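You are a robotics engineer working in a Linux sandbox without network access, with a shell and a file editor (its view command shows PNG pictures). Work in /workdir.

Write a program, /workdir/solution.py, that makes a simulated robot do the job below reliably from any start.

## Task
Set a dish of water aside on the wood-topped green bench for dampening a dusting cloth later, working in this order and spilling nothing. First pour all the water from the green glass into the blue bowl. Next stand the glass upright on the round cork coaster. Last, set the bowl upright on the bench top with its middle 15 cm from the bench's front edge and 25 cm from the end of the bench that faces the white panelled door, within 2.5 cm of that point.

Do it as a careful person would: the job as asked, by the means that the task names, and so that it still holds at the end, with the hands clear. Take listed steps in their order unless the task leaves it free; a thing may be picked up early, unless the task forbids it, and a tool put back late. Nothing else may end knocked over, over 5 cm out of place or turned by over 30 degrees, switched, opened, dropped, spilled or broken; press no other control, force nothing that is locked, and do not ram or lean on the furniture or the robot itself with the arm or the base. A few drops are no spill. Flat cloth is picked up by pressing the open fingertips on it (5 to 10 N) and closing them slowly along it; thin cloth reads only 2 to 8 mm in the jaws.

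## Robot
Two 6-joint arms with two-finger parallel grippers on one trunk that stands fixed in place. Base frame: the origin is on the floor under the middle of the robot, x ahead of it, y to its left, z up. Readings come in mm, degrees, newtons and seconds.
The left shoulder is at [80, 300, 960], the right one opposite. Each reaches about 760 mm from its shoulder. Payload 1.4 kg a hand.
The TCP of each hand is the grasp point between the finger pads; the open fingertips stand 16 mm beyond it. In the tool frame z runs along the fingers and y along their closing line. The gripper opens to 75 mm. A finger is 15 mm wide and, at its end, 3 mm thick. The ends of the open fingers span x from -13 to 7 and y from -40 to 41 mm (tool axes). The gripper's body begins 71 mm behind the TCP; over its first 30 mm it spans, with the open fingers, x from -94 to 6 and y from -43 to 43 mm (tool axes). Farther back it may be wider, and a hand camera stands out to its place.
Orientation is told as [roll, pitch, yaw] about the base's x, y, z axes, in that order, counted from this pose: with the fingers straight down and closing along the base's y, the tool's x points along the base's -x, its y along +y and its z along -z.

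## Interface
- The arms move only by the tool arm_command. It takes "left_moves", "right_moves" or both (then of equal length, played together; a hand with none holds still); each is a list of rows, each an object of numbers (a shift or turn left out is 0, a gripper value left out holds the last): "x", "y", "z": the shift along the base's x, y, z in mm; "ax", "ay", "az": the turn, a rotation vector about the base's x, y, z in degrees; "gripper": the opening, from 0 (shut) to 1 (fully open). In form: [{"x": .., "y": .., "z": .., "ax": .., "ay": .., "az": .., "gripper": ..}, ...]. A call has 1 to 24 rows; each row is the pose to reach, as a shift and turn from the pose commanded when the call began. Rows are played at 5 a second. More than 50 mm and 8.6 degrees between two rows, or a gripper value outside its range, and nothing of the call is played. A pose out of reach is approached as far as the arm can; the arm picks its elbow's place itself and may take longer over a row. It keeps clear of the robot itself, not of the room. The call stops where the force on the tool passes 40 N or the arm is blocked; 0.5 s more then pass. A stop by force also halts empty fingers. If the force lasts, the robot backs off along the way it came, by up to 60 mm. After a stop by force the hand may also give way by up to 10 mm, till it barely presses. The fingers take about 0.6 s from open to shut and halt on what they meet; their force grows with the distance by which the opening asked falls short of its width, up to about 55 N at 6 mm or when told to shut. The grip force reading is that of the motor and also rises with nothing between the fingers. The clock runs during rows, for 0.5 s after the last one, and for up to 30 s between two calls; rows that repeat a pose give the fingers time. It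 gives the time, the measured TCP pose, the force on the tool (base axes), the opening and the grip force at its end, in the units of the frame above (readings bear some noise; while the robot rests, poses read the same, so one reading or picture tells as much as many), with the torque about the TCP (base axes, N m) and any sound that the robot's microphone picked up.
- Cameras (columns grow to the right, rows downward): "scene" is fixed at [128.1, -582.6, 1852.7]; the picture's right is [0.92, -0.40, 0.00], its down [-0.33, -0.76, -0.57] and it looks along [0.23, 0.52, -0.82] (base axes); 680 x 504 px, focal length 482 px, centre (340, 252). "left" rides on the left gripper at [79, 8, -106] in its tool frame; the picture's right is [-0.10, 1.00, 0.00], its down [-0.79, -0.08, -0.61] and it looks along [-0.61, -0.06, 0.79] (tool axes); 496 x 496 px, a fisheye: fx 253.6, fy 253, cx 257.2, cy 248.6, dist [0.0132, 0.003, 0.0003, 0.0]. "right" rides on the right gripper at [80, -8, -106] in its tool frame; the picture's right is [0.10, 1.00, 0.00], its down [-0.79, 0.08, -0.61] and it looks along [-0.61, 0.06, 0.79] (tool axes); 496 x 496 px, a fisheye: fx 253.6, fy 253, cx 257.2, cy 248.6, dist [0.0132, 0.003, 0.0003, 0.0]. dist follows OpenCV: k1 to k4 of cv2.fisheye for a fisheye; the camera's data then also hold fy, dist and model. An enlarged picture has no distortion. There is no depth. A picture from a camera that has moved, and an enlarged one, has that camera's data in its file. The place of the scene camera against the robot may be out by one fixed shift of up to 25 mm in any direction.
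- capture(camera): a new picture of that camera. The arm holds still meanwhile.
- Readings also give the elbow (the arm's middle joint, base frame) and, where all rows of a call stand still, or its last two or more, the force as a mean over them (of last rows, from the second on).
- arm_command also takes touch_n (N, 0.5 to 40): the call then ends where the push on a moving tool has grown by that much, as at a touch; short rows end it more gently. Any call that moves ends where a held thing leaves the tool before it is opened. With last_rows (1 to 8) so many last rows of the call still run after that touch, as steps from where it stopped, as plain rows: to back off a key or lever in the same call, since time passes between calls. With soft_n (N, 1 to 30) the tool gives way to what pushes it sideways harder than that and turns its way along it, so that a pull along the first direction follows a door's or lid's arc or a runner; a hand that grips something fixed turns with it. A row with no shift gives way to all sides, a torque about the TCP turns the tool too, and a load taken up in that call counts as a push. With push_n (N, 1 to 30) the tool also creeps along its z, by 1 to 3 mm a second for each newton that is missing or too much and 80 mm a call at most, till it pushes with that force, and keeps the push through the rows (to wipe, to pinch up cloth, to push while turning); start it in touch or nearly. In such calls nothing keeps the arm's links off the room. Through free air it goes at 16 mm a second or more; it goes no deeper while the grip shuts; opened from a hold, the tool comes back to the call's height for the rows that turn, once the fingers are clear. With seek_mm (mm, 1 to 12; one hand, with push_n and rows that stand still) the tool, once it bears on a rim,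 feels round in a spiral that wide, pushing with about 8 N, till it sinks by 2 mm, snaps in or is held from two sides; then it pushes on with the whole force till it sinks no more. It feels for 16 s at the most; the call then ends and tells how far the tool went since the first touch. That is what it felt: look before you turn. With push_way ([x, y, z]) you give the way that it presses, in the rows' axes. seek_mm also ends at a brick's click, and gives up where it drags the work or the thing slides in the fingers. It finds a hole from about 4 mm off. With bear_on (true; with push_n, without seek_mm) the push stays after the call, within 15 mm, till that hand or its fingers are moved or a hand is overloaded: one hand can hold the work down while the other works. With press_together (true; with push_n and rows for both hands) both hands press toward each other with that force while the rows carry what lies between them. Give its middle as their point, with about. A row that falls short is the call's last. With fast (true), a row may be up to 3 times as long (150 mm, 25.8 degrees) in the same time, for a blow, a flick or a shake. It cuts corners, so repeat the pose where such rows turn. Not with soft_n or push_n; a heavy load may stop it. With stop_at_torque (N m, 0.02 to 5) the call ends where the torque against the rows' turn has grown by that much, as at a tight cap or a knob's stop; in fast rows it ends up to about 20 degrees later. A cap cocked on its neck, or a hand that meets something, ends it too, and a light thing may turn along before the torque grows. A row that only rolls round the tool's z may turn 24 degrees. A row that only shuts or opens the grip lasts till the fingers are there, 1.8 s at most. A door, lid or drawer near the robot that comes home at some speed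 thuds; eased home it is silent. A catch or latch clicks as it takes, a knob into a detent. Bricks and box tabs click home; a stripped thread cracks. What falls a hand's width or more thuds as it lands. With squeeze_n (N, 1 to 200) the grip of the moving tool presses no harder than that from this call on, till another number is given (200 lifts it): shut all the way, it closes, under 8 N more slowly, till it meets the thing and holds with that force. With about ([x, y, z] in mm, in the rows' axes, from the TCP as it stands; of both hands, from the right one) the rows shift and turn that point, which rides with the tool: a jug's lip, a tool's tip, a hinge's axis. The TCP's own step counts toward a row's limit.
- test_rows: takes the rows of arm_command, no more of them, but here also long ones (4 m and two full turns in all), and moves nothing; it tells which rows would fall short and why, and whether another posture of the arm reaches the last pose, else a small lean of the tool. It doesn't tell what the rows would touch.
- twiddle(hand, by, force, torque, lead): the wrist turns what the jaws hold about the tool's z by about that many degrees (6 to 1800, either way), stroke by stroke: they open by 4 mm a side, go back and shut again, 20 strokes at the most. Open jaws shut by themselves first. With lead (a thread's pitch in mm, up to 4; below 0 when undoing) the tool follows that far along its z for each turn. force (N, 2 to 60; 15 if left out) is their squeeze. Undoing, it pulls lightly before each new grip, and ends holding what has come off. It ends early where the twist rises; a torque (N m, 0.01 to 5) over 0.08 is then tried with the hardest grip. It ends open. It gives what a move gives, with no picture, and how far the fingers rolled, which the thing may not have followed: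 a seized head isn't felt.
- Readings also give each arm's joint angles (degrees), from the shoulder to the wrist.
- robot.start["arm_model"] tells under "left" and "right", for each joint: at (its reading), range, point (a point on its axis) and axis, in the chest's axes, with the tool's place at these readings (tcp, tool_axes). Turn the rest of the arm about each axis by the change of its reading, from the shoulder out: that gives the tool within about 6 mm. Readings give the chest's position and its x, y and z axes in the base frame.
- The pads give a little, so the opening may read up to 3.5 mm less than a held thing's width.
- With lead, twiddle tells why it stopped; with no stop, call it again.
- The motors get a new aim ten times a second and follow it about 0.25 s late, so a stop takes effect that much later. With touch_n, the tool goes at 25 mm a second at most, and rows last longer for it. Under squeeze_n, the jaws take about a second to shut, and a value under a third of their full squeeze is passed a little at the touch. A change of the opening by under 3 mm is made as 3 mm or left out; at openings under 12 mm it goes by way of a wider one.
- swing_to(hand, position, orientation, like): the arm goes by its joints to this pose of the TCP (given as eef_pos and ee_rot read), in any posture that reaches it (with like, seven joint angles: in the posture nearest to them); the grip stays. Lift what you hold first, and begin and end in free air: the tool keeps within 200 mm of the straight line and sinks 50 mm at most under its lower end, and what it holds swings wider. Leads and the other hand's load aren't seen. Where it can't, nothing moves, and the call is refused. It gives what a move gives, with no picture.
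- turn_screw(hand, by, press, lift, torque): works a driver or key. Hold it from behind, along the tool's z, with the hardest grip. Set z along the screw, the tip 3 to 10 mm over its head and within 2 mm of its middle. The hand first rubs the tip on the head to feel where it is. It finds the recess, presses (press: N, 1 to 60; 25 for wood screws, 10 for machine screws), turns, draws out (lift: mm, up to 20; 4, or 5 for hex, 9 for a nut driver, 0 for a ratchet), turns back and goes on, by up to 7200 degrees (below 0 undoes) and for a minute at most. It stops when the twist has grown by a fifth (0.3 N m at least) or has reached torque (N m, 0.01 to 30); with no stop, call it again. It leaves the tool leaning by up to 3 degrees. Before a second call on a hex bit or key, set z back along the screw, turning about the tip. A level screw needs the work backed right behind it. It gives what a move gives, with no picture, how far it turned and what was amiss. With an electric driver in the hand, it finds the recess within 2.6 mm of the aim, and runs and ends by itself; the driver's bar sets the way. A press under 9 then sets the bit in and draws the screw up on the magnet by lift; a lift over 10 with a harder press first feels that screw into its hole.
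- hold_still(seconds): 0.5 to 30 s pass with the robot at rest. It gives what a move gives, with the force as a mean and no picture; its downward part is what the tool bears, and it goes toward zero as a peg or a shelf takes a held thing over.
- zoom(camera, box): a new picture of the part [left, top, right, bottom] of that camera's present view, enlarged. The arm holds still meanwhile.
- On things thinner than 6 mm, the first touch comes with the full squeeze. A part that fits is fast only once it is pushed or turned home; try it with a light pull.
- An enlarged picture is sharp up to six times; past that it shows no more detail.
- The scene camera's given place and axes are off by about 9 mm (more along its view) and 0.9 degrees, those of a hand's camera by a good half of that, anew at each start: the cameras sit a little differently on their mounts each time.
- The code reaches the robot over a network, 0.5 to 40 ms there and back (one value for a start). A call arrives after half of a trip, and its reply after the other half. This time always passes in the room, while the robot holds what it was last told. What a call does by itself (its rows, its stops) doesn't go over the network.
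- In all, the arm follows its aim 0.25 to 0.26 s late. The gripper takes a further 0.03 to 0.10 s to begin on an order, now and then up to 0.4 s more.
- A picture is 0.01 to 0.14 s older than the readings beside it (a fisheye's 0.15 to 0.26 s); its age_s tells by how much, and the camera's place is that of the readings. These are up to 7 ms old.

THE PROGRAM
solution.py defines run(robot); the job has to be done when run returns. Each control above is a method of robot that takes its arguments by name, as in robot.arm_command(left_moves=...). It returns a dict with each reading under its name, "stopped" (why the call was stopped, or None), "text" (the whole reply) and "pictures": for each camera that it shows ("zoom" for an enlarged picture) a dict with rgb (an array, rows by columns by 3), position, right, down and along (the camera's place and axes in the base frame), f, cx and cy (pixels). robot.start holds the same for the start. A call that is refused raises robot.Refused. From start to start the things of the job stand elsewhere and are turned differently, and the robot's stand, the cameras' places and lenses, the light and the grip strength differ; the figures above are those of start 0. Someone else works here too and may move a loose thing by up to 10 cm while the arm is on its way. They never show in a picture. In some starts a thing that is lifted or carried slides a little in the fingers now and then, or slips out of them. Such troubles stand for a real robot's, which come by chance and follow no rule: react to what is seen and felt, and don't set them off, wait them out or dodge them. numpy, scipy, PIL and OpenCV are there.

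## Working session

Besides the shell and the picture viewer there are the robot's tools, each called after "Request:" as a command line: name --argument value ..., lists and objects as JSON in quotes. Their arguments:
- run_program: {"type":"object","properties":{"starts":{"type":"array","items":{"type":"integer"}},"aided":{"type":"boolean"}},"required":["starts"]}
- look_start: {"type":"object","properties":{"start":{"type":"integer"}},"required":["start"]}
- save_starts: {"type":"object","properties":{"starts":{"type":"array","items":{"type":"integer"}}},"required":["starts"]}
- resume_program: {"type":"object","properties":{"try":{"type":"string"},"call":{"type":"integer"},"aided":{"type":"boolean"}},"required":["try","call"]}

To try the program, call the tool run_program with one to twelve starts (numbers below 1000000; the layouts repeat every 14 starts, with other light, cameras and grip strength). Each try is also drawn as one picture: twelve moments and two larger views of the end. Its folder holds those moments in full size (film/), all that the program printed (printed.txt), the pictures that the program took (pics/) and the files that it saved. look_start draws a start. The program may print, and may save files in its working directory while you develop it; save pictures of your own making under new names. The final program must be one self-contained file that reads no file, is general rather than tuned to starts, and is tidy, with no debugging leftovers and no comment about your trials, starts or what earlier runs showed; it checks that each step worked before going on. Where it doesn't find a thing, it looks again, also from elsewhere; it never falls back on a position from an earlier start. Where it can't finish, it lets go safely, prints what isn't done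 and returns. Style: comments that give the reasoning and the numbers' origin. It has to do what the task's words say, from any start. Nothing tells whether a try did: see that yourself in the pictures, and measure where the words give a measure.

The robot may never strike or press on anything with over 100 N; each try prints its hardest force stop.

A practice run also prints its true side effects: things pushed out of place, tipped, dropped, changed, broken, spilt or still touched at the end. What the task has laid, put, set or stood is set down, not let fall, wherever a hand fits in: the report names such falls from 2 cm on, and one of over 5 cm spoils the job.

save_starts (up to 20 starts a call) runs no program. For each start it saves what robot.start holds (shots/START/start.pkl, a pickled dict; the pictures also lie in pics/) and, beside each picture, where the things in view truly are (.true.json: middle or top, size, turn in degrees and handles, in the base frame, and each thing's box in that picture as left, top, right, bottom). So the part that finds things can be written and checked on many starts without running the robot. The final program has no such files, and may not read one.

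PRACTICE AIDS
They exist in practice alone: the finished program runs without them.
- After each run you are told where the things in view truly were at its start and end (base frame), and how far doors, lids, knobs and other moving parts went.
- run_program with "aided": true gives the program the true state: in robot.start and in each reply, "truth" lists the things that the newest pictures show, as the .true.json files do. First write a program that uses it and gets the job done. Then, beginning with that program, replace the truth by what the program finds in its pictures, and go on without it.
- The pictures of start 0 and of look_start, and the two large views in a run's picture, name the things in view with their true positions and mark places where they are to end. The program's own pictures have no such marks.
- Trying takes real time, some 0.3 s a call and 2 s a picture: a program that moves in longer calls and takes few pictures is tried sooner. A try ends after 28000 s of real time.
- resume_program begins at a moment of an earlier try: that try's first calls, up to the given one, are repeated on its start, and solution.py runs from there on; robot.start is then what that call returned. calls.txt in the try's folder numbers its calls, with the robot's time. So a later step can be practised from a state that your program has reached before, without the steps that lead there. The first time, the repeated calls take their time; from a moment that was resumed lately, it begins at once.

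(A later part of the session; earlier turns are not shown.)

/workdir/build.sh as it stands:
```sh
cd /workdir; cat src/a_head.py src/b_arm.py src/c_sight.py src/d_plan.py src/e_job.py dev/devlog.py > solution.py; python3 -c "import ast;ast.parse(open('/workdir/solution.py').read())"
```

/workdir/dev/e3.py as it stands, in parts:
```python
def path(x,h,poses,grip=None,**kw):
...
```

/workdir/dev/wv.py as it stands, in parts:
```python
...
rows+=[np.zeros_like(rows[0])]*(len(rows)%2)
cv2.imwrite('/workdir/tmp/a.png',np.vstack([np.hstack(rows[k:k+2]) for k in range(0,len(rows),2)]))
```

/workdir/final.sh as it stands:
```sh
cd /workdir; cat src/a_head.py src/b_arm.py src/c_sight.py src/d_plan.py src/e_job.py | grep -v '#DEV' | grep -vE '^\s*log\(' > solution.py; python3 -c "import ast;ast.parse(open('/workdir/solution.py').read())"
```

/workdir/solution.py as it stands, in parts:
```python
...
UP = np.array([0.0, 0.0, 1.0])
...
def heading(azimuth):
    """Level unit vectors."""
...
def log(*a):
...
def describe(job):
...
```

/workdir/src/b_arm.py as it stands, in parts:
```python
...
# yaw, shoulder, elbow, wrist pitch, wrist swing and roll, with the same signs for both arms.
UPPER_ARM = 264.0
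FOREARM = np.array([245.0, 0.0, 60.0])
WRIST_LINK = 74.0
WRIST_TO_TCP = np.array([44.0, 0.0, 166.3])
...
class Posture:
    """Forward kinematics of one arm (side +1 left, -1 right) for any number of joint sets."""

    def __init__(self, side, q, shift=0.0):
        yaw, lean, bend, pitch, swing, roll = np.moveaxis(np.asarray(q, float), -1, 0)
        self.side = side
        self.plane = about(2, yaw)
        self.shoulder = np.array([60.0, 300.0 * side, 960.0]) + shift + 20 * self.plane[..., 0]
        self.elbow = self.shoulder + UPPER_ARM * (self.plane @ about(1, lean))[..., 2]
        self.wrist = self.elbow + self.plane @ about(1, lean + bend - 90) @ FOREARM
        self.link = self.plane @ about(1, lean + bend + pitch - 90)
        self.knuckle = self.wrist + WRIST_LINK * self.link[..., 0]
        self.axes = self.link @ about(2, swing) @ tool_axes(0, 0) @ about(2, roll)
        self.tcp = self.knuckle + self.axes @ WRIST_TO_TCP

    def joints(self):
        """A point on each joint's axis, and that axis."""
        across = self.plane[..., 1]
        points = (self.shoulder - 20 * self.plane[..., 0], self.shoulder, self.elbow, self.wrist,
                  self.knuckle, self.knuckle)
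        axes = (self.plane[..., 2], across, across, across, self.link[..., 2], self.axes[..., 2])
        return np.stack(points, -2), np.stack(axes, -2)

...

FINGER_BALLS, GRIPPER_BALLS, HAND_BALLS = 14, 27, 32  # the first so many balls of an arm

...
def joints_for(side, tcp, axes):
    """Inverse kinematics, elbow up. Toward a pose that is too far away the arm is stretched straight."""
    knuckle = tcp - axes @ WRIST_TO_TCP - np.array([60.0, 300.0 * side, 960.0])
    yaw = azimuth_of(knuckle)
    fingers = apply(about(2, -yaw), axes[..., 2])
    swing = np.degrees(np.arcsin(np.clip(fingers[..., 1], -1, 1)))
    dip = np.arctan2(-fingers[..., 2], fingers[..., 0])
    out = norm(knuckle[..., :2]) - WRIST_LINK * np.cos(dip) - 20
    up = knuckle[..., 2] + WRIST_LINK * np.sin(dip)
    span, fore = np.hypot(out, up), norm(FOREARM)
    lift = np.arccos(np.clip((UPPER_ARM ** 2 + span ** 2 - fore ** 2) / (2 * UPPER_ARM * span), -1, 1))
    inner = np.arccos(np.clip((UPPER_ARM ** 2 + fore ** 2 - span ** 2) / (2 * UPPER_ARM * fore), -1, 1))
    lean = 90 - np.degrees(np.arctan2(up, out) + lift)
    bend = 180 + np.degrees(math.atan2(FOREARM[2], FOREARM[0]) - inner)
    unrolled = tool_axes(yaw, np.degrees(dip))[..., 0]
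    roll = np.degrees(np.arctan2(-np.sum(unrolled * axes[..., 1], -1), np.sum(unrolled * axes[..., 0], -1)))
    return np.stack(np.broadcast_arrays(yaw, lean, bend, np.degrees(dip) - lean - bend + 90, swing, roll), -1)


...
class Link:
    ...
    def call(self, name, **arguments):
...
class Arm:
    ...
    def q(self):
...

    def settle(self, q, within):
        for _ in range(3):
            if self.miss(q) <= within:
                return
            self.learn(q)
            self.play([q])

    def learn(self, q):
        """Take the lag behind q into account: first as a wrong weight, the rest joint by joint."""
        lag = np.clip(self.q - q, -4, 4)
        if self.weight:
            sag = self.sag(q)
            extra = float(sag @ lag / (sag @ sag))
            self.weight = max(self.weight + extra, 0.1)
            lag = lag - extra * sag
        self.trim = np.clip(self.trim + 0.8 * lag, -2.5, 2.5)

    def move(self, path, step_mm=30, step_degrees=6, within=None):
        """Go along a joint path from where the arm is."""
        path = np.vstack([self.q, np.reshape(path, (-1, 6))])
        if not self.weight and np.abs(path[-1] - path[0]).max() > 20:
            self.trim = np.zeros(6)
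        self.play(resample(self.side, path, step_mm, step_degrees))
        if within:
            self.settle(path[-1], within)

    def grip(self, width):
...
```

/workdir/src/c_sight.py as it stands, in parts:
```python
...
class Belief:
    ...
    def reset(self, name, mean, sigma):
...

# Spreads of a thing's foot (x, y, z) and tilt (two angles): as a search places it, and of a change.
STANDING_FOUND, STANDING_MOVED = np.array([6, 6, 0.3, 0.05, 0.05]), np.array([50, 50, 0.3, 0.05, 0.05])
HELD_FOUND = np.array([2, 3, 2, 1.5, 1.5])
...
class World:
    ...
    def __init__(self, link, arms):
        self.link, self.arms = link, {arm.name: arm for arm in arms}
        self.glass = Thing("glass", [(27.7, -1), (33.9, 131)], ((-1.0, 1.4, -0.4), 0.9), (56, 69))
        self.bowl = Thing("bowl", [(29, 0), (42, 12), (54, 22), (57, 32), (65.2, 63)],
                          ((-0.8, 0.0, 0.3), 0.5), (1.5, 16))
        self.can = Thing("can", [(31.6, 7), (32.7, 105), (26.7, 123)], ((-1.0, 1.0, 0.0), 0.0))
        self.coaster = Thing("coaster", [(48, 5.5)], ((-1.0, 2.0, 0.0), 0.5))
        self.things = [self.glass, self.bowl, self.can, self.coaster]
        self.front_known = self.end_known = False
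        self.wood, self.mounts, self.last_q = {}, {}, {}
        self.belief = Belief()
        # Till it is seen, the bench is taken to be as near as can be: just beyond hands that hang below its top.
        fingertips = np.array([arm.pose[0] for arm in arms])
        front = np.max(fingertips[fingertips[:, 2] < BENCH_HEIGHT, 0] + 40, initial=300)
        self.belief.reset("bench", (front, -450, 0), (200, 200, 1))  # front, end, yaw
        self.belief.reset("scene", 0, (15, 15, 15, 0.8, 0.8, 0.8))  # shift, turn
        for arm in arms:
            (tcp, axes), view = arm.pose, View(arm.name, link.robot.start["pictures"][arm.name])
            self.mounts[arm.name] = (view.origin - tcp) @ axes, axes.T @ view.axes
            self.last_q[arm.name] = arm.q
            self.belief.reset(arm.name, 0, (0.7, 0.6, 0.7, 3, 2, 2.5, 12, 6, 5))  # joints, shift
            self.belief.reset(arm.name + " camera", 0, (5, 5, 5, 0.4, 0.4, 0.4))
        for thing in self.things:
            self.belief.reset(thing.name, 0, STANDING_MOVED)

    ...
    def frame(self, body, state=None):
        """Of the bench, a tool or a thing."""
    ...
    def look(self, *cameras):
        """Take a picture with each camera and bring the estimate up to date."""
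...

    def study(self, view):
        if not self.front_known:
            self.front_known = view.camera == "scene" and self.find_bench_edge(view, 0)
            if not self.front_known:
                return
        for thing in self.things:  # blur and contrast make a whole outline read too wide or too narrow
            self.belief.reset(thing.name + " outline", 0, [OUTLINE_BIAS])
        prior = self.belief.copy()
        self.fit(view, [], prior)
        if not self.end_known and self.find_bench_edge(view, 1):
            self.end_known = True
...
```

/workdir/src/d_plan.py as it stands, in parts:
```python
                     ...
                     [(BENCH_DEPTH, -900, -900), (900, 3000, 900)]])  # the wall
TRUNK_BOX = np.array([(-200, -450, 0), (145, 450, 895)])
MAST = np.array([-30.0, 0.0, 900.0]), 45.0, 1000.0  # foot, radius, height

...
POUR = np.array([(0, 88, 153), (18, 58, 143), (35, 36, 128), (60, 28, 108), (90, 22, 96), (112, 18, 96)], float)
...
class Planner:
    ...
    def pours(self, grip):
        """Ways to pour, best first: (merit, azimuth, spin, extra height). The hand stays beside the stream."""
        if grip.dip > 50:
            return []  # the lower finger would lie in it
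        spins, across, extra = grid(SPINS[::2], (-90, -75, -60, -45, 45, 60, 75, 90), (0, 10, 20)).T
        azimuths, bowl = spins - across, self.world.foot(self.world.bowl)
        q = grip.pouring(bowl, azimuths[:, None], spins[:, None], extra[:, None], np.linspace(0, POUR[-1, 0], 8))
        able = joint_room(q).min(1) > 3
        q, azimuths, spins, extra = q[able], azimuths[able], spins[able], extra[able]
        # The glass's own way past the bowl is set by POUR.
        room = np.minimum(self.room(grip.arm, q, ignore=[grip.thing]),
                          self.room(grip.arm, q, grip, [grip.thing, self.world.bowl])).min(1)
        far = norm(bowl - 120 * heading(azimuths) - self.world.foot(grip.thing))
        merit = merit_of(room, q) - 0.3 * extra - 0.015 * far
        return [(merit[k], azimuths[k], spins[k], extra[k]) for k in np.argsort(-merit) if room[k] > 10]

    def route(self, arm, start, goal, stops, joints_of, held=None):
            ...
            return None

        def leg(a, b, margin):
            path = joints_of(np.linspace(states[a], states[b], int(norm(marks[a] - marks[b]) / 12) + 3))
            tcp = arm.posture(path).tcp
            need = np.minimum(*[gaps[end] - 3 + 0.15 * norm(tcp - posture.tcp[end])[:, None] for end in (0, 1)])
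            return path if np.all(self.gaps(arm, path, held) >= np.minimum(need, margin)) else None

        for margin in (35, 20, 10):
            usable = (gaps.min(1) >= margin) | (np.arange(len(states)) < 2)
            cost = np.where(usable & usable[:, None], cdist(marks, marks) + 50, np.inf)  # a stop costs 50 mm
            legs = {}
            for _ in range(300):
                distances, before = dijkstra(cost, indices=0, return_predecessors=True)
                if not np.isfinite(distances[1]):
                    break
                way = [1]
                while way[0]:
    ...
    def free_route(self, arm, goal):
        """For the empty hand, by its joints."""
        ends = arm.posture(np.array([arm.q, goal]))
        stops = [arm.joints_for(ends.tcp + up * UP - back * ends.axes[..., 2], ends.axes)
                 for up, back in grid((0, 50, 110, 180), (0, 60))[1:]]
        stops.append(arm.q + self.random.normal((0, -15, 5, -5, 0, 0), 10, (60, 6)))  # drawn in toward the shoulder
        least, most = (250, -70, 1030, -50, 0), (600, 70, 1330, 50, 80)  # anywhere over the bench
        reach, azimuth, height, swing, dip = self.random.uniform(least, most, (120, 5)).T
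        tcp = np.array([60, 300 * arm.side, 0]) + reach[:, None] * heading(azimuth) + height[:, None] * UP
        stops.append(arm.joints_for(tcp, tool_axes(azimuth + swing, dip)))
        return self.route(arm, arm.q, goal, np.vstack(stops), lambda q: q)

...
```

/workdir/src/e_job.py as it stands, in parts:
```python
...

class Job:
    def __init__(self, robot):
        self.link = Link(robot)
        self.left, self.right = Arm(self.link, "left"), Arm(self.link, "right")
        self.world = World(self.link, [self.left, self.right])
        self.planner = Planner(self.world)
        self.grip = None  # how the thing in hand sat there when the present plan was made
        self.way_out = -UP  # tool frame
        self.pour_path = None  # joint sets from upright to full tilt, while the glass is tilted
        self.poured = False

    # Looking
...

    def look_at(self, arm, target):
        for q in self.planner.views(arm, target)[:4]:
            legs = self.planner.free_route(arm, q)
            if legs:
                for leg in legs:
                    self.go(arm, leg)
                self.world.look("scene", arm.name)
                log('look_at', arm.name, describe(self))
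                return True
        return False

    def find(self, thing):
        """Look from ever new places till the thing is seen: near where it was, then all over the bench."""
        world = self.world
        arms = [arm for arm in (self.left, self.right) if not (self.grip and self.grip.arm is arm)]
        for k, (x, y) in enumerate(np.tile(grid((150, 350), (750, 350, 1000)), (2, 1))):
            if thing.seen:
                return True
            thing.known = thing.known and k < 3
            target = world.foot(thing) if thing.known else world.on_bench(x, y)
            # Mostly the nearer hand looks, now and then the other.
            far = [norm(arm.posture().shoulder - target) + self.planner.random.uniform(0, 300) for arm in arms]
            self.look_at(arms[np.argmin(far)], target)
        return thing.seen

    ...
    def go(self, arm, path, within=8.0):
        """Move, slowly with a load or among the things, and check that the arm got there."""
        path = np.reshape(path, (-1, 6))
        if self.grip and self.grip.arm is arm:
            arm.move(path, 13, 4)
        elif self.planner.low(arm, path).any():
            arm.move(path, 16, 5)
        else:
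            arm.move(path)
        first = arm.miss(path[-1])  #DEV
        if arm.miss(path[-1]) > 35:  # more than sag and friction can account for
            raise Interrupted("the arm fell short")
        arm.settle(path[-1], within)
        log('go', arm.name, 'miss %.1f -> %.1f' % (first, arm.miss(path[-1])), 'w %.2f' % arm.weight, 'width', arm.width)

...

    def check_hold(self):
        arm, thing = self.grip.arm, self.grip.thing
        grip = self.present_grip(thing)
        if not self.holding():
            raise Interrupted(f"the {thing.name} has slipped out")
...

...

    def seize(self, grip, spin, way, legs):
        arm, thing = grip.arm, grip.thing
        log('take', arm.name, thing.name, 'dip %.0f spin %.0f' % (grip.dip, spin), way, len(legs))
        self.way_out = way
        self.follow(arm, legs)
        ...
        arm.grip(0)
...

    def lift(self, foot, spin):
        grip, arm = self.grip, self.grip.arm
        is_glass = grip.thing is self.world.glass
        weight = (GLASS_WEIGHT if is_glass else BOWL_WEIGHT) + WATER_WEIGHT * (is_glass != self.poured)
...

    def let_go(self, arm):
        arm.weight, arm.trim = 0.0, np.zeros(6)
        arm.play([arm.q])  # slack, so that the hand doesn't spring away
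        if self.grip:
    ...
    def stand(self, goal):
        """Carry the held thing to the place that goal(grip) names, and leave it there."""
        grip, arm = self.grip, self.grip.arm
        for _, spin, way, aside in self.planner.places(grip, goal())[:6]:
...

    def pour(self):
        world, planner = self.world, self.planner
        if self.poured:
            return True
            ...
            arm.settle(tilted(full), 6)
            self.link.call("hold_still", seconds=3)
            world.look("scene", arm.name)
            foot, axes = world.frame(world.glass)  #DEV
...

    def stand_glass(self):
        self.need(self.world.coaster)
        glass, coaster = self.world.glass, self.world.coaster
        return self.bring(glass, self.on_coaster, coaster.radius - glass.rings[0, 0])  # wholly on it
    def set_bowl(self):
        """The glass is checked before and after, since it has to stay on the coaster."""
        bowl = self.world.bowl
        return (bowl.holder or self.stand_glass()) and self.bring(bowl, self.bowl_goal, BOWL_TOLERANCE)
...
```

```bash
cd /workdir && python3 - <<'E'
import glob,re,collections
m=collections.defaultdict(list)
for f in sorted(glob.glob('runs/02[568]*/log.txt')+glob.glob('runs/030*/log.txt')):
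    z=[float(a) for a,b in re.findall(r'H\(h [\d.-]+ dip [\d.-]+ z ([\d.-]+) tilt ([\d.]+)',open(f).read()) if float(b)<15]
    m[int(f.split('start')[1].split('/')[0])%14].append(max(z))
for k in sorted(m): print(k,m[k])
E
python3 - <<'E'
def sub(p,pairs):
    s=open(p).read()
    for a,b in pairs:
        assert s.count(a)==1,(p,a,s.count(a))
        s=s.replace(a,b)
    open(p,'w').write(s)
import os; os.chdir('/workdir')
sub('src/b_arm.py',[
('''UPPER_ARM = 264.0
''','''ARM_BASE = {side: np.array([60.0, 300.0 * side, 960.0]) for side in (1, -1)}  # +1 left, -1 right
SHOULDER_OUT = 20.0
UPPER_ARM = 264.0
'''),
('''"""Forward kinematics of one arm (side +1 left, -1 right) for any number of joint sets."""''','''"""Forward kinematics of one arm for any number of joint sets."""'''),
('''np.array([60.0, 300.0 * side, 960.0]) + shift + 20 * self.plane[..., 0]''','''ARM_BASE[side] + shift + SHOULDER_OUT * self.plane[..., 0]'''),
('''(self.shoulder - 20 * self.plane[..., 0], self.shoulder''','''(self.shoulder - SHOULDER_OUT * self.plane[..., 0], self.shoulder'''),
('''axes @ WRIST_TO_TCP - np.array([60.0, 300.0 * side, 960.0])''','''axes @ WRIST_TO_TCP - ARM_BASE[side]'''),
('''WRIST_LINK * np.cos(dip) - 20''','''WRIST_LINK * np.cos(dip) - SHOULDER_OUT'''),
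('''    def settle(self, q, within):
''','''    def settle(self, q, within):
        """Correct the command till the tool reads within so many mm of its pose at q."""
'''),
('''        """Take the lag behind q into account: first as a wrong weight, the rest joint by joint."""
''','''        """Take the lag behind q into account: first as a wrong weight, the rest joint by joint.

        Both are capped at a few degrees, so that a hand that is held up never presses hard.
        """
'''),
('''        if not self.weight and np.abs(path[-1] - path[0]).max() > 20:
''','''        if not self.weight and np.abs(path[-1] - path[0]).max() > 20:  # a trim holds only nearby
'''),
])
sub('src/c_sight.py',[
('''        self.belief.reset("bench", (front, -450, 0), (200, 200, 1))  # front, end, yaw
''','''        self.belief.reset("bench", (front, -450, 0), (200, 200, 1))  # front, end, yaw
        # The spreads are the errors that the robot's description gives for its cameras and its tools.
'''),
('''# Spreads of a thing's foot (x, y, z) and tilt (two angles): as a search places it, and of a change.
''','''# Spreads of a thing's foot (x, y, z) and tilt (two angles): as a search on an 8 mm grid places it,
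# of a move by up to 100 mm, and as the fingers hold it.
'''),
('''    def study(self, view):
''','''    def study(self, view):
        """Search one picture for the bench and the things, and fit all that is found to it at once."""
'''),
])
sub('src/d_plan.py',[
('''        tcp = np.array([60, 300 * arm.side, 0]) + reach[:, None] * heading(azimuth) + height[:, None] * UP
''','''        tcp = ARM_BASE[arm.side] * [1, 1, 0] + reach[:, None] * heading(azimuth) + height[:, None] * UP
'''),
('''TRUNK_BOX = np.array([(-200, -450, 0), (145, 450, 895)])
''','''
# The robot's own body, base frame.
TRUNK_BOX = np.array([(-200, -450, 0), (145, 450, 895)])
'''),
('''        for margin in (35, 20, 10):
''','''        for margin in (35, 20, 10):  # a moving tool strays by some 10 mm; more room is taken where there is any
'''),
('''        # The glass's own way past the bowl is set by POUR.
''','''        # The glass's own way past the bowl is set by POUR. A low pour and a short carry are safest.
'''),
])
sub('src/e_job.py',[
('''class Job:
''','''class Job:
    """The three steps, and the taking, carrying and putting down that they are made of."""

'''),
('''    def look_at(self, arm, target):
''','''    def look_at(self, arm, target):
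        """Raise the hand to where its camera sees the point, and look."""
'''),
('''                log('look_at', arm.name, describe(self))
                return True
        return False
''','''                log('look_at', arm.name, describe(self))
                return
'''),
('''            thing.known = thing.known and k < 3
''','''            thing.known = thing.known and k < 3  # three looks at the old place, then it is given up
'''),
('''        if self.grip and self.grip.arm is arm:
            arm.move(path, 13, 4)
''','''        if self.grip and self.grip.arm is arm:
            arm.move(path, 13, 4)  # 65 mm a second, at which the water hardly stirs
'''),
('''    def check_hold(self):
''','''    def check_hold(self):
        """A small slide only calls for a new plan; after a large one the thing is put down and taken anew."""
'''),
('''    def seize(self, grip, spin, way, legs):
''','''    def seize(self, grip, spin, way, legs):
        """Go to the standoff, close in on the thing, grip it and lift it."""
'''),
('''    def lift(self, foot, spin):
''','''    def lift(self, foot, spin):
        """Take up the weight bit by bit while rising, or the soft arm would sag and drag the thing."""
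'''),
('''    def let_go(self, arm):
''','''    def let_go(self, arm):
        """Open the fingers and draw them back the way that was planned as clear."""
'''),
('''        """Carry the held thing to the place that goal(grip) names, and leave it there."""
''','''        """Carry the held thing to the place that goal() names, and leave it there."""
'''),
('''    def pour(self):
''','''    def pour(self):
        """One try at emptying the glass into the bowl; the glass stays in the hand."""
'''),
('''            self.link.call("hold_still", seconds=3)
''','''            self.link.call("hold_still", seconds=3)  # for the last of the water to run out
'''),
('''    def stand_glass(self):
''','''    def stand_glass(self):
        """One try at standing the glass on the coaster; True once it is seen there."""
'''),
('''        """The glass is checked before and after, since it has to stay on the coaster."""
''','''        """The same for the bowl. The glass is checked before and after, since it has to stay on the coaster."""
'''),
])
E
cd /workdir; sh final.sh; awk 'length>120{print FILENAME":"FNR": "length}' solution.py; python3 - <<'E'
import ast,re,collections
s=open('/workdir/solution.py').read(); t=ast.parse(s)
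names=collections.Counter(re.findall(r'[A-Za-z_]\w*',re.sub(r'#.*','',s)))
d=[n.name for n in ast.walk(t) if isinstance(n,(ast.FunctionDef,ast.ClassDef))]+[n.id for n in ast.walk(t) if isinstance(n,ast.Name) and isinstance(n.ctx,ast.Store)]+[n.attr for n in ast.walk(t) if isinstance(n,ast.Attribute) and isinstance(n.ctx,ast.Store)]
print('used once:',sorted({n for n in d if names[n]<2}))
for f in ast.walk(t):
    if isinstance(f,ast.FunctionDef):
        st={n.id for n in ast.walk(f) if isinstance(n,ast.Name) and isinstance(n.ctx,ast.Store)}|{a.arg for a in f.args.args}; ld={n.id for n in ast.walk(f) if isinstance(n,ast.Name) and isinstance(n.ctx,ast.Load)}
        if st-ld-{'_','self'}: print(f.name,st-ld-{'_','self'})
E
```

```text
0 [32.1, 34.3, 31.2, 33.6]
1 [28.9, 29.4, 28.1, 26.4]
2 [31.5, 31.6, 28.0, 28.6]
3 [31.5, 30.2, 29.1, 33.3, 31.8]
4 [34.7, 35.8, 32.0]
5 [34.2, 32.9]
6 [31.9, 33.1, 31.1]
7 [28.9, 33.3, 30.6]
8 [30.3, 31.9, 31.8]
9 [30.4, 33.9, 30.4]
10 [32.6, 33.0, 30.4]
11 [33.3, 35.0, 29.6, 33.2, 31.5]
12 [33.1, 28.5]
13 [26.7, 31.7, 33.3, 30.2]
used once: ['FINGER_BALLS', 'run']
```

```bash
cd /workdir && sed -i 's/^FINGER_BALLS, GRIPPER_BALLS, HAND_BALLS = 14, 27, 32  # the first so many balls of an arm/GRIPPER_BALLS, HAND_BALLS = 27, 32  # the first so many balls of an arm: without and with its camera/' src/b_arm.py && sh final.sh && grep -n "GRIPPER_BALLS, " solution.py && grep -nEi "start[s ]+[0-9]|trial|tried|earlier|debug|practice|truth|open\(|pickle" solution.py; cd dev && OMP_NUM_THREADS=1 timeout 560 python3 sim.py 28 56 2>&1 | cut -c1-4 | sort | uniq -c
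```

```text
175:GRIPPER_BALLS, HAND_BALLS = 27, 32  # the first so many balls of an arm: without and with its camera
816:        # Inside it is tried at two depths, since one may fall on a stripe or a highlight.
     28 ok  
```

Request:
run_program --starts '[2012,2013,2014,2015,2016,2017,2018,2019,2020,2021,2022,2023]'

```text
start 2012: the program ran to its end; ended at 220 s after 131 calls; force stops 0; side effects: none; picture: runs/031_start2012/film.png
truly, at the start (base frame, mm): water glass middle [430.0, 264.0, 965.0], turned 75.0 degrees; stoneware bowl middle [496.0, 111.0, 931.0], turned -127.0 degrees; cork coaster middle [726.0, 269.0, 903.0], turned -142.0 degrees; empty can middle [500.0, 493.0, 961.0], turned -110.0 degrees; utility bench nut cupboard door middle [389.0, 429.0, 475.0], turned to 0.0 degrees (shut 0.0, open 100.0)
truly, at the end (base frame, mm): water glass middle [733.0, 266.0, 971.0], turned 84.0 degrees; stoneware bowl middle [528.0, -177.0, 931.0], turned -158.0 degrees; cork coaster middle [726.0, 269.0, 903.0], turned -142.0 degrees; utility bench top top [667.0, 430.0, 900.0], turned -90.0 degrees; empty can middle [500.0, 493.0, 961.0], turned -110.0 degrees
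truly, parts that move: utility bench nut cupboard door turns from 0 (shut) to 100 (open) degrees: 0 at the start, 0 to 0 on the way, 0 at the end; can press ram slides from -1 (shut) to 107 (open) mm: -0 at the start, -0 to -0 on the way, -0 at the end; can press lever turns from 0 (shut) to 80 (open) degrees: -0 at the start, -0 to -0 on the way, -0 at the end
Done: the water is in the bowl, the glass on the coaster and the bowl at its place.

start 2013: the program ran to its end; ended at 226 s after 136 calls; force stops 0; side effects: none; picture: runs/031_start2013/film.png
truly, at the start (base frame, mm): water glass middle [676.0, 105.0, 965.0], turned -14.0 degrees; stoneware bowl middle [540.0, -113.0, 931.0], turned 93.0 degrees; cork coaster middle [808.0, 206.0, 903.0], turned 40.0 degrees; utility bench top top [767.0, 380.0, 900.0], turned -90.0 degrees; empty can middle [600.0, 307.0, 961.0], turned -110.0 degrees; utility bench nut cupboard door middle [489.0, 379.0, 475.0], turned to 0.0 degrees (shut 0.0, open 100.0); utility bench cleaning cupboard door middle [489.0, -180.0, 475.0], turned to 0.0 degrees (shut 0.0, open 100.0)
truly, at the end (base frame, mm): water glass middle [807.0, 204.0, 971.0], turned 5.0 degrees; stoneware bowl middle [628.0, -225.0, 931.0], turned 60.0 degrees; cork coaster middle [808.0, 206.0, 903.0], turned 40.0 degrees; utility bench top top [767.0, 380.0, 900.0], turned -90.0 degrees; empty can middle [600.0, 307.0, 961.0], turned -110.0 degrees; can press ram middle [874.0, 550.0, 957.0], slid to -0.0 (shut -1.0, open 107.0)
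truly, parts that move: utility bench nut cupboard door turns from 0 (shut) to 100 (open) degrees: 0 at the start, 0 to 0 on the way, 0 at the end; utility bench cleaning cupboard door turns from 0 (shut) to 100 (open) degrees: 0 at the start, 0 to 0 on the way, 0 at the end; can press ram slides from -1 (shut) to 107 (open) mm: -0 at the start, -0 to -0 on the way, -0 at the end; can press lever turns from 0 (shut) to 80 (open) degrees: -0 at the start, -0 to -0 on the way, -0 at the end
Done: the water is in the bowl, the glass on the coaster and the bowl at its place.

start 2014: the program ran to its end; ended at 317 s after 205 calls; force stops 0; side effects: none; picture: runs/031_start2014/film.png
truly, at the start (base frame, mm): water glass middle [512.0, 271.0, 965.0], turned -87.0 degrees; stoneware bowl middle [613.0, -19.0, 931.0], turned 44.0 degrees; cork coaster middle [784.0, 256.0, 903.0], turned -26.0 degrees; utility bench top top [767.0, 380.0, 900.0], turned -90.0 degrees; empty can middle [600.0, 485.0, 961.0], turned -110.0 degrees; utility bench cleaning cupboard door middle [489.0, -180.0, 475.0], turned to 0.0 degrees (shut 0.0, open 100.0)
truly, at the end (base frame, mm): water glass middle [788.0, 254.0, 971.0], turned -130.0 degrees; stoneware bowl middle [629.0, -227.0, 931.0], turned 29.0 degrees; cork coaster middle [784.0, 256.0, 903.0], turned -26.0 degrees; utility bench top top [767.0, 380.0, 900.0], turned -90.0 degrees; empty can middle [600.0, 485.0, 961.0], turned -110.0 degrees
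truly, parts that move: utility bench cleaning cupboard door turns from 0 (shut) to 100 (open) degrees: 0 at the start, 0 to 0 on the way, 0 at the end; can press ram slides from -1 (shut) to 107 (open) mm: -0 at the start, -0 to -0 on the way, -0 at the end; can press lever turns from 0 (shut) to 80 (open) degrees: -0 at the start, -0 to -0 on the way, -0 at the end
Done: the water is in the bowl, the glass on the coaster and the bowl at its place.

start 2015: the program ran to its end; ended at 217 s after 129 calls; force stops 0; side effects: none; picture: runs/031_start2015/film.png
truly, at the start (base frame, mm): water glass middle [388.0, 299.0, 965.0], turned 165.0 degrees; stoneware bowl middle [483.0, 55.0, 931.0], turned 102.0 degrees; cork coaster middle [630.0, 332.0, 903.0], turned 109.0 degrees; utility bench top top [617.0, 380.0, 900.0], turned -90.0 degrees; empty can middle [450.0, 530.0, 961.0], turned -110.0 degrees; pecan middle [431.0, 765.0, 913.0], turned -99.0 degrees; pecan middle [468.0, 761.0, 913.0], turned -90.0 degrees; pecan middle [431.0, 822.0, 913.0], turned -92.0 degrees; pecan middle [473.0, 821.0, 913.0], turned -82.0 degrees
truly, at the end (base frame, mm): water glass middle [637.0, 329.0, 971.0], turned 165.0 degrees; stoneware bowl middle [478.0, -228.0, 931.0], turned 69.0 degrees; cork coaster middle [630.0, 332.0, 903.0], turned 109.0 degrees; utility bench top top [617.0, 380.0, 900.0], turned -90.0 degrees; empty can middle [450.0, 530.0, 961.0], turned -110.0 degrees
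truly, parts that move: can press ram slides from -1 (shut) to 107 (open) mm: -0 at the start, -0 to -0 on the way, -0 at the end; can press lever turns from 0 (shut) to 80 (open) degrees: -0 at the start, -0 to -0 on the way, -0 at the end
Done: the water is in the bowl, the glass on the coaster and the bowl at its place.

start 2016: the program ran to its end; ended at 205 s after 122 calls; force stops 0; side effects: none; picture: runs/031_start2016/film.png
truly, at the start (base frame, mm): water glass middle [541.0, 76.0, 965.0], turned -130.0 degrees; stoneware bowl middle [403.0, -113.0, 931.0], turned -110.0 degrees; cork coaster middle [613.0, 265.0, 903.0], turned 46.0 degrees; utility bench top top [617.0, 380.0, 900.0], turned -90.0 degrees; empty can middle [450.0, 311.0, 961.0], turned -110.0 degrees
truly, at the end (base frame, mm): water glass middle [619.0, 264.0, 971.0], turned -90.0 degrees; stoneware bowl middle [479.0, -227.0, 931.0], turned -129.0 degrees; cork coaster middle [613.0, 265.0, 903.0], turned 46.0 degrees; utility bench top top [617.0, 380.0, 900.0], turned -90.0 degrees; empty can middle [450.0, 311.0, 961.0], turned -110.0 degrees
truly, parts that move: can press ram slides from -1 (shut) to 107 (open) mm: -0 at the start, -0 to -0 on the way, -0 at the end; can press lever turns from 0 (shut) to 80 (open) degrees: -0 at the start, -0 to -0 on the way, -0 at the end
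Done: the water is in the bowl, the glass on the coaster and the bowl at its place.

start 2017: the program ran to its end; ended at 217 s after 127 calls; force stops 0; side effects: none; picture: runs/031_start2017/film.png
truly, at the start (base frame, mm): water glass middle [691.0, 61.0, 965.0], turned -132.0 degrees; stoneware bowl middle [543.0, -2.0, 931.0], turned 98.0 degrees; cork coaster middle [559.0, 257.0, 903.0], turned -109.0 degrees; empty can middle [542.0, 390.0, 961.0], turned -110.0 degrees; utility bench nut cupboard door middle [489.0, 379.0, 475.0], turned to 0.0 degrees (shut 0.0, open 100.0); utility bench cleaning cupboard door middle [489.0, -180.0, 475.0], turned to 0.0 degrees (shut 0.0, open 100.0)
truly, at the end (base frame, mm): water glass middle [564.0, 255.0, 971.0], turned -102.0 degrees; stoneware bowl middle [627.0, -227.0, 931.0], turned 61.0 degrees; cork coaster middle [559.0, 257.0, 903.0], turned -109.0 degrees; utility bench top top [767.0, 380.0, 900.0], turned -90.0 degrees; empty can middle [542.0, 390.0, 961.0], turned -110.0 degrees
truly, parts that move: utility bench nut cupboard door turns from 0 (shut) to 100 (open) degrees: 0 at the start, 0 to 0 on the way, 0 at the end; utility bench cleaning cupboard door turns from 0 (shut) to 100 (open) degrees: 0 at the start, 0 to 0 on the way, 0 at the end; can press ram slides from -1 (shut) to 107 (open) mm: -0 at the start, -0 to -0 on the way, -0 at the end
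Done: the water is in the bowl, the glass on the coaster and the bowl at its place.

start 2018: the program ran to its end; ended at 211 s after 122 calls; force stops 0; side effects: none; picture: runs/031_start2018/film.png
truly, at the start (base frame, mm): water glass middle [377.0, 123.0, 965.0], turned -107.0 degrees; stoneware bowl middle [445.0, -15.0, 931.0], turned 158.0 degrees; cork coaster middle [614.0, 307.0, 903.0], turned 180.0 degrees; utility bench top top [617.0, 430.0, 900.0], turned -90.0 degrees; empty can middle [450.0, 330.0, 961.0], turned -110.0 degrees
truly, at the end (base frame, mm): water glass middle [617.0, 307.0, 971.0], turned -37.0 degrees; stoneware bowl middle [478.0, -174.0, 931.0], turned 137.0 degrees; cork coaster middle [614.0, 307.0, 903.0], turned 179.0 degrees; utility bench top top [617.0, 430.0, 900.0], turned -90.0 degrees; empty can middle [450.0, 330.0, 961.0], turned -110.0 degrees
truly, parts that move: can press ram slides from -1 (shut) to 107 (open) mm: -0 at the start, -0 to -0 on the way, -0 at the end; can press lever turns from 0 (shut) to 80 (open) degrees: -0 at the start, -0 to -0 on the way, -0 at the end
Done: the water is in the bowl, the glass on the coaster and the bowl at its place.

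start 2019: the program ran to its end; ended at 262 s after 153 calls; force stops 0; side effects: none; picture: runs/031_start2019/film.png
truly, at the start (base frame, mm): water glass middle [466.0, 451.0, 965.0], turned -56.0 degrees; stoneware bowl middle [499.0, 61.0, 931.0], turned 59.0 degrees; cork coaster middle [749.0, 375.0, 903.0], turned 114.0 degrees; utility bench top top [667.0, 430.0, 900.0], turned -90.0 degrees; empty can middle [500.0, 575.0, 961.0], turned -110.0 degrees; pecan middle [481.0, 815.0, 913.0], turned -99.0 degrees; pecan middle [518.0, 811.0, 913.0], turned -90.0 degrees; pecan middle [481.0, 872.0, 913.0], turned -92.0 degrees; pecan middle [556.0, 813.0, 913.0], turned -95.0 degrees; pecan middle [523.0, 871.0, 913.0], turned -82.0 degrees; pecan middle [585.0, 815.0, 913.0], turned -94.0 degrees; pecan tray middle [540.0, 870.0, 909.0], turned -90.0 degrees; pecan middle [487.0, 924.0, 913.0], turned -90.0 degrees; pecan middle [556.0, 872.0, 913.0], turned -99.0 degrees; pecan middle [520.0, 922.0, 913.0], turned -95.0 degrees; pecan middle [583.0, 868.0, 913.0], turned -90.0 degrees
truly, at the end (base frame, mm): water glass middle [750.0, 375.0, 971.0], turned -75.0 degrees; stoneware bowl middle [528.0, -177.0, 931.0], turned 29.0 degrees; cork coaster middle [749.0, 375.0, 903.0], turned 114.0 degrees; utility bench top top [667.0, 430.0, 900.0], turned -90.0 degrees; empty can middle [500.0, 575.0, 961.0], turned -110.0 degrees; can press ram middle [774.0, 600.0, 957.0], slid to -0.0 (shut -1.0, open 107.0); can press lever middle [870.0, 600.0, 1246.0], turned to -0.0 degrees (shut 0.0, open 80.0); pecan middle [518.0, 811.0, 913.0], turned -90.0 degrees; pecan middle [481.0, 815.0, 913.0], turned -99.0 degrees
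truly, parts that move: can press ram slides from -1 (shut) to 107 (open) mm: -0 at the start, -0 to -0 on the way, -0 at the end; can press lever turns from 0 (shut) to 80 (open) degrees: -0 at the start, -0 to -0 on the way, -0 at the end
Done: the water is in the bowl, the glass on the coaster and the bowl at its place.

start 2020: the program ran to its end; ended at 259 s after 153 calls; force stops 0; side effects: none; picture: runs/031_start2020/film.png
truly, at the start (base frame, mm): water glass middle [678.0, 111.0, 965.0], turned 96.0 degrees; stoneware bowl middle [576.0, -154.0, 931.0], turned -163.0 degrees; cork coaster middle [814.0, 300.0, 903.0], turned 35.0 degrees; utility bench top top [767.0, 280.0, 900.0], turned -90.0 degrees; empty can middle [600.0, 340.0, 961.0], turned -110.0 degrees; pecan middle [581.0, 665.0, 913.0], turned -99.0 degrees; pecan middle [618.0, 661.0, 913.0], turned -90.0 degrees; utility bench cleaning cupboard door middle [489.0, -280.0, 475.0], turned to 0.0 degrees (shut 0.0, open 100.0); utility bench nut cupboard door middle [489.0, 279.0, 475.0], turned to 0.0 degrees (shut 0.0, open 100.0); pecan middle [656.0, 663.0, 913.0], turned -95.0 degrees
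truly, at the end (base frame, mm): water glass middle [806.0, 296.0, 971.0], turned 139.0 degrees; stoneware bowl middle [630.0, -330.0, 931.0], turned 177.0 degrees; cork coaster middle [814.0, 300.0, 903.0], turned 35.0 degrees; utility bench top top [767.0, 280.0, 900.0], turned -90.0 degrees; empty can middle [600.0, 340.0, 961.0], turned -110.0 degrees; can press ram middle [874.0, 450.0, 957.0], slid to -0.0 (shut -1.0, open 107.0); can press lever middle [970.0, 450.0, 1246.0], turned to -0.0 degrees (shut 0.0, open 80.0)
truly, parts that move: utility bench cleaning cupboard door turns from 0 (shut) to 100 (open) degrees: 0 at the start, 0 to 0 on the way, 0 at the end; utility bench nut cupboard door turns from 0 (shut) to 100 (open) degrees: 0 at the start, 0 to 0 on the way, 0 at the end; can press ram slides from -1 (shut) to 107 (open) mm: -0 at the start, -0 to -0 on the way, -0 at the end; can press lever turns from 0 (shut) to 80 (open) degrees: -0 at the start, -0 to -0 on the way, -0 at the end
Done: the water is in the bowl, the glass on the coaster and the bowl at its place.

start 2021: the program ran to its end; ended at 212 s after 125 calls; force stops 0; side effects: none; picture: runs/031_start2021/film.png
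truly, at the start (base frame, mm): water glass middle [441.0, 124.0, 965.0], turned 122.0 degrees; stoneware bowl middle [448.0, -25.0, 931.0], turned -8.0 degrees; cork coaster middle [596.0, 338.0, 903.0], turned 148.0 degrees; utility bench top top [617.0, 380.0, 900.0], turned -90.0 degrees; empty can middle [377.0, 390.0, 961.0], turned -110.0 degrees
truly, at the end (base frame, mm): water glass middle [598.0, 339.0, 971.0], turned -177.0 degrees; stoneware bowl middle [478.0, -227.0, 931.0], turned -29.0 degrees; cork coaster middle [596.0, 338.0, 903.0], turned 148.0 degrees; utility bench top top [617.0, 380.0, 900.0], turned -90.0 degrees; empty can middle [377.0, 390.0, 961.0], turned -110.0 degrees; can press ram middle [724.0, 550.0, 957.0], slid to -0.0 (shut -1.0, open 107.0); can press lever middle [820.0, 550.0, 1246.0], turned to -0.0 degrees (shut 0.0, open 80.0)
truly, parts that move: can press ram slides from -1 (shut) to 107 (open) mm: -0 at the start, -0 to -0 on the way, -0 at the end; can press lever turns from 0 (shut) to 80 (open) degrees: -0 at the start, -0 to -0 on the way, -0 at the end
Done: the water is in the bowl, the glass on the coaster and the bowl at its place.

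start 2022: the program ran to its end; ended at 201 s after 119 calls; force stops 0; side effects: none; picture: runs/031_start2022/film.png
truly, at the start (base frame, mm): water glass middle [443.0, 70.0, 965.0], turned 89.0 degrees; stoneware bowl middle [474.0, -108.0, 931.0], turned -42.0 degrees; cork coaster middle [579.0, 219.0, 903.0], turned 41.0 degrees; empty can middle [388.0, 390.0, 961.0], turned -110.0 degrees
truly, at the end (base frame, mm): water glass middle [584.0, 220.0, 971.0], turned 95.0 degrees; stoneware bowl middle [475.0, -228.0, 931.0], turned -60.0 degrees; cork coaster middle [580.0, 219.0, 903.0], turned 41.0 degrees; utility bench top top [617.0, 380.0, 900.0], turned -90.0 degrees; empty can middle [388.0, 390.0, 961.0], turned -110.0 degrees
truly, parts that move: can press ram slides from -1 (shut) to 107 (open) mm: -0 at the start, -0 to -0 on the way, -0 at the end
Done: the water is in the bowl, the glass on the coaster and the bowl at its place.

start 2023: the program ran to its end; ended at 263 s after 154 calls; force stops 0; side effects: none; picture: runs/031_start2023/film.png
truly, at the start (base frame, mm): water glass middle [439.0, 242.0, 965.0], turned 105.0 degrees; stoneware bowl middle [446.0, -119.0, 931.0], turned 142.0 degrees; cork coaster middle [611.0, 170.0, 903.0], turned 161.0 degrees; utility bench top top [617.0, 380.0, 900.0], turned -90.0 degrees; empty can middle [450.0, 444.0, 961.0], turned -110.0 degrees
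truly, at the end (base frame, mm): water glass middle [617.0, 170.0, 971.0], turned 85.0 degrees; stoneware bowl middle [479.0, -228.0, 931.0], turned 121.0 degrees; cork coaster middle [611.0, 170.0, 903.0], turned 161.0 degrees; utility bench top top [617.0, 380.0, 900.0], turned -90.0 degrees; empty can middle [450.0, 444.0, 961.0], turned -110.0 degrees; can press ram middle [724.0, 550.0, 957.0], slid to -0.0 (shut -1.0, open 107.0)
truly, parts that move: can press ram slides from -1 (shut) to 107 (open) mm: -0 at the start, -0 to -0 on the way, -0 at the end
Done: the water is in the bowl, the glass on the coaster and the bowl at its place.
```

```bash
cd /workdir && cp solution.py tmp/solution_final_031.py && cat > dev/strip.py <<'E'
"""strip.py RUN cam first last [RUN cam first last ...]: numbered thumbnails"""
import sys,glob,cv2,numpy as np
a=sys.argv[1:]; ims=[]
for run,cam,lo,hi in zip(a[::4],a[1::4],a[2::4],a[3::4]):
    for p in sorted(glob.glob(f'/workdir/runs/{run}/pics/*_{cam}.png')):
        n=int(p.split('/')[-1][:3])
        if int(lo)<=n<=int(hi):
            im=cv2.resize(cv2.imread(p)[10:430,45:465],(130,130),interpolation=cv2.INTER_AREA); cv2.putText(im,f'{run[-4:]}:{n}',(2,12),0,.4,(0,255,255),1); ims.append(im)
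    ims+=[np.zeros_like(ims[0])]*(-len(ims)%11)
cv2.imwrite('/workdir/tmp/a.png',np.vstack([np.hstack(ims[k:k+11]) for k in range(0,len(ims),11)]))
E
grep -vE '^[0-9]+ [0-9.]+ s (capture|arm_command)$' runs/031_start2014/calls.txt runs/031_start2023/calls.txt | cut -c1-220; python3 dev/strip.py 031_start2014 left 20 150 031_start2023 right 75 200
```

```text
runs/031_start2014/calls.txt:43 65.5 s swing_to
runs/031_start2014/calls.txt:71 98.7 s swing_to
runs/031_start2014/calls.txt:95 132.4 s swing_to
runs/031_start2014/calls.txt:133 196.6 s hold_still
runs/031_start2023/calls.txt:88 154.6 s hold_still
```

View /workdir/tmp/a.png

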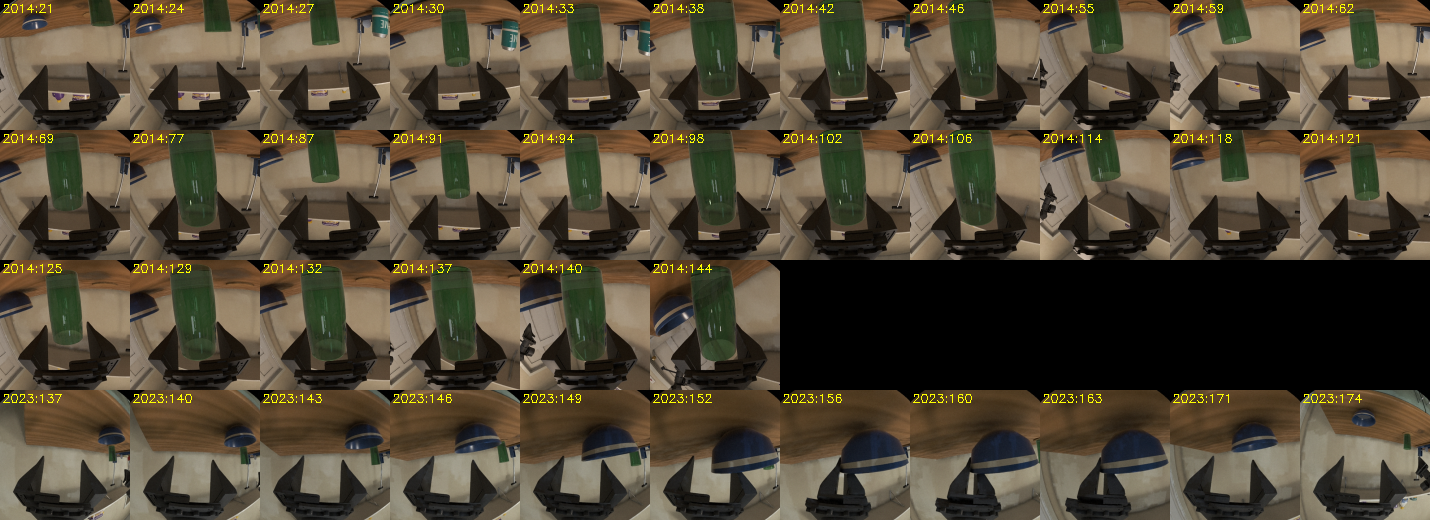

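```bash
cd /workdir && python3 dev/strip.py 031_start2023 left 15 112; sh build.sh
```

```text
(no output)
```

View /workdir/tmp/a.png

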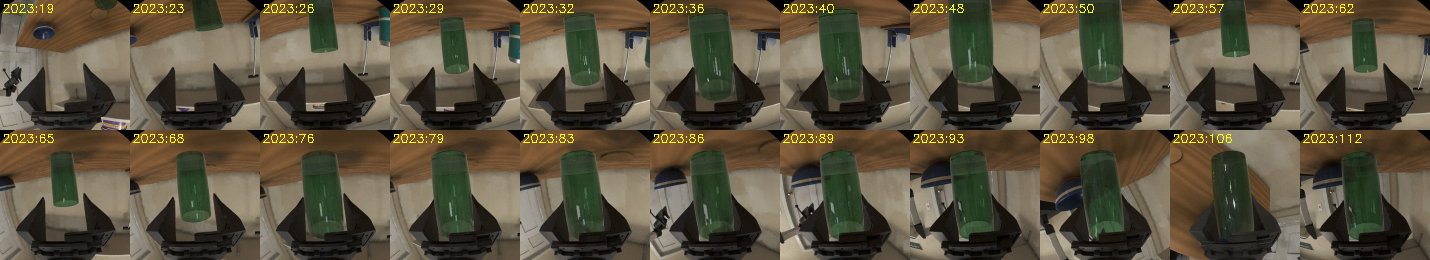

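Request:
run_program --starts '[2014,2023]' --aided true

```text
start 2014: the program ran to its end; ended at 281 s after 172 calls; force stops 0; side effects: none; picture: runs/032_start2014/film.png
truly, at the start (base frame, mm): water glass middle [512.0, 271.0, 965.0], turned -87.0 degrees; stoneware bowl middle [613.0, -19.0, 931.0], turned 44.0 degrees; cork coaster middle [784.0, 256.0, 903.0], turned -26.0 degrees; utility bench top top [767.0, 380.0, 900.0], turned -90.0 degrees; empty can middle [600.0, 485.0, 961.0], turned -110.0 degrees; utility bench cleaning cupboard door middle [489.0, -180.0, 475.0], turned to 0.0 degrees (shut 0.0, open 100.0)
truly, at the end (base frame, mm): water glass middle [787.0, 253.0, 971.0], turned -93.0 degrees; stoneware bowl middle [632.0, -226.0, 931.0], turned 26.0 degrees; cork coaster middle [784.0, 256.0, 903.0], turned -26.0 degrees; utility bench top top [767.0, 380.0, 900.0], turned -90.0 degrees
truly, parts that move: utility bench cleaning cupboard door turns from 0 (shut) to 100 (open) degrees: 0 at the start, 0 to 0 on the way, 0 at the end; can press ram slides from -1 (shut) to 107 (open) mm: -0 at the start, -0 to -0 on the way, -0 at the end; can press lever turns from 0 (shut) to 80 (open) degrees: -0 at the start, -0 to -0 on the way, -0 at the end
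90 placed glass [ 4. -3.  0.]
121 STOP stopped in row 8 (right hand): the held thing left the tool; the commanded pose is now the measured one
121 INTERRUPTED stopped in row 8 (right hand): the held thing left the tool; the commanded pose is now the measured one
172 placed bowl [3.7 1.8 0. ]
Done: the water is in the bowl, the glass on the coaster and the bowl at its place.
cpu 88 pictures 82

start 2023: the program ran to its end; ended at 222 s after 123 calls; force stops 0; side effects: none; picture: runs/032_start2023/film.png
truly, at the start (base frame, mm): water glass middle [439.0, 242.0, 965.0], turned 105.0 degrees; stoneware bowl middle [446.0, -119.0, 931.0], turned 142.0 degrees; cork coaster middle [611.0, 170.0, 903.0], turned 161.0 degrees; utility bench top top [617.0, 380.0, 900.0], turned -90.0 degrees; empty can middle [450.0, 444.0, 961.0], turned -110.0 degrees
truly, at the end (base frame, mm): water glass middle [614.0, 169.0, 971.0], turned 93.0 degrees; stoneware bowl middle [478.0, -228.0, 931.0], turned 122.0 degrees; cork coaster middle [611.0, 170.0, 903.0], turned 160.0 degrees; utility bench top top [617.0, 380.0, 900.0], turned -90.0 degrees; empty can middle [450.0, 444.0, 961.0], turned -110.0 degrees; can press ram middle [724.0, 550.0, 957.0], slid to -0.0 (shut -1.0, open 107.0)
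truly, parts that move: can press ram slides from -1 (shut) to 107 (open) mm: -0 at the start, -0 to -0 on the way, -0 at the end
82 placed glass [ 3.2 -2.1  0. ]
123 placed bowl [0.5 0.3 0. ]
Done: the water is in the bowl, the glass on the coaster and the bowl at its place.
cpu 79 pictures 61
```

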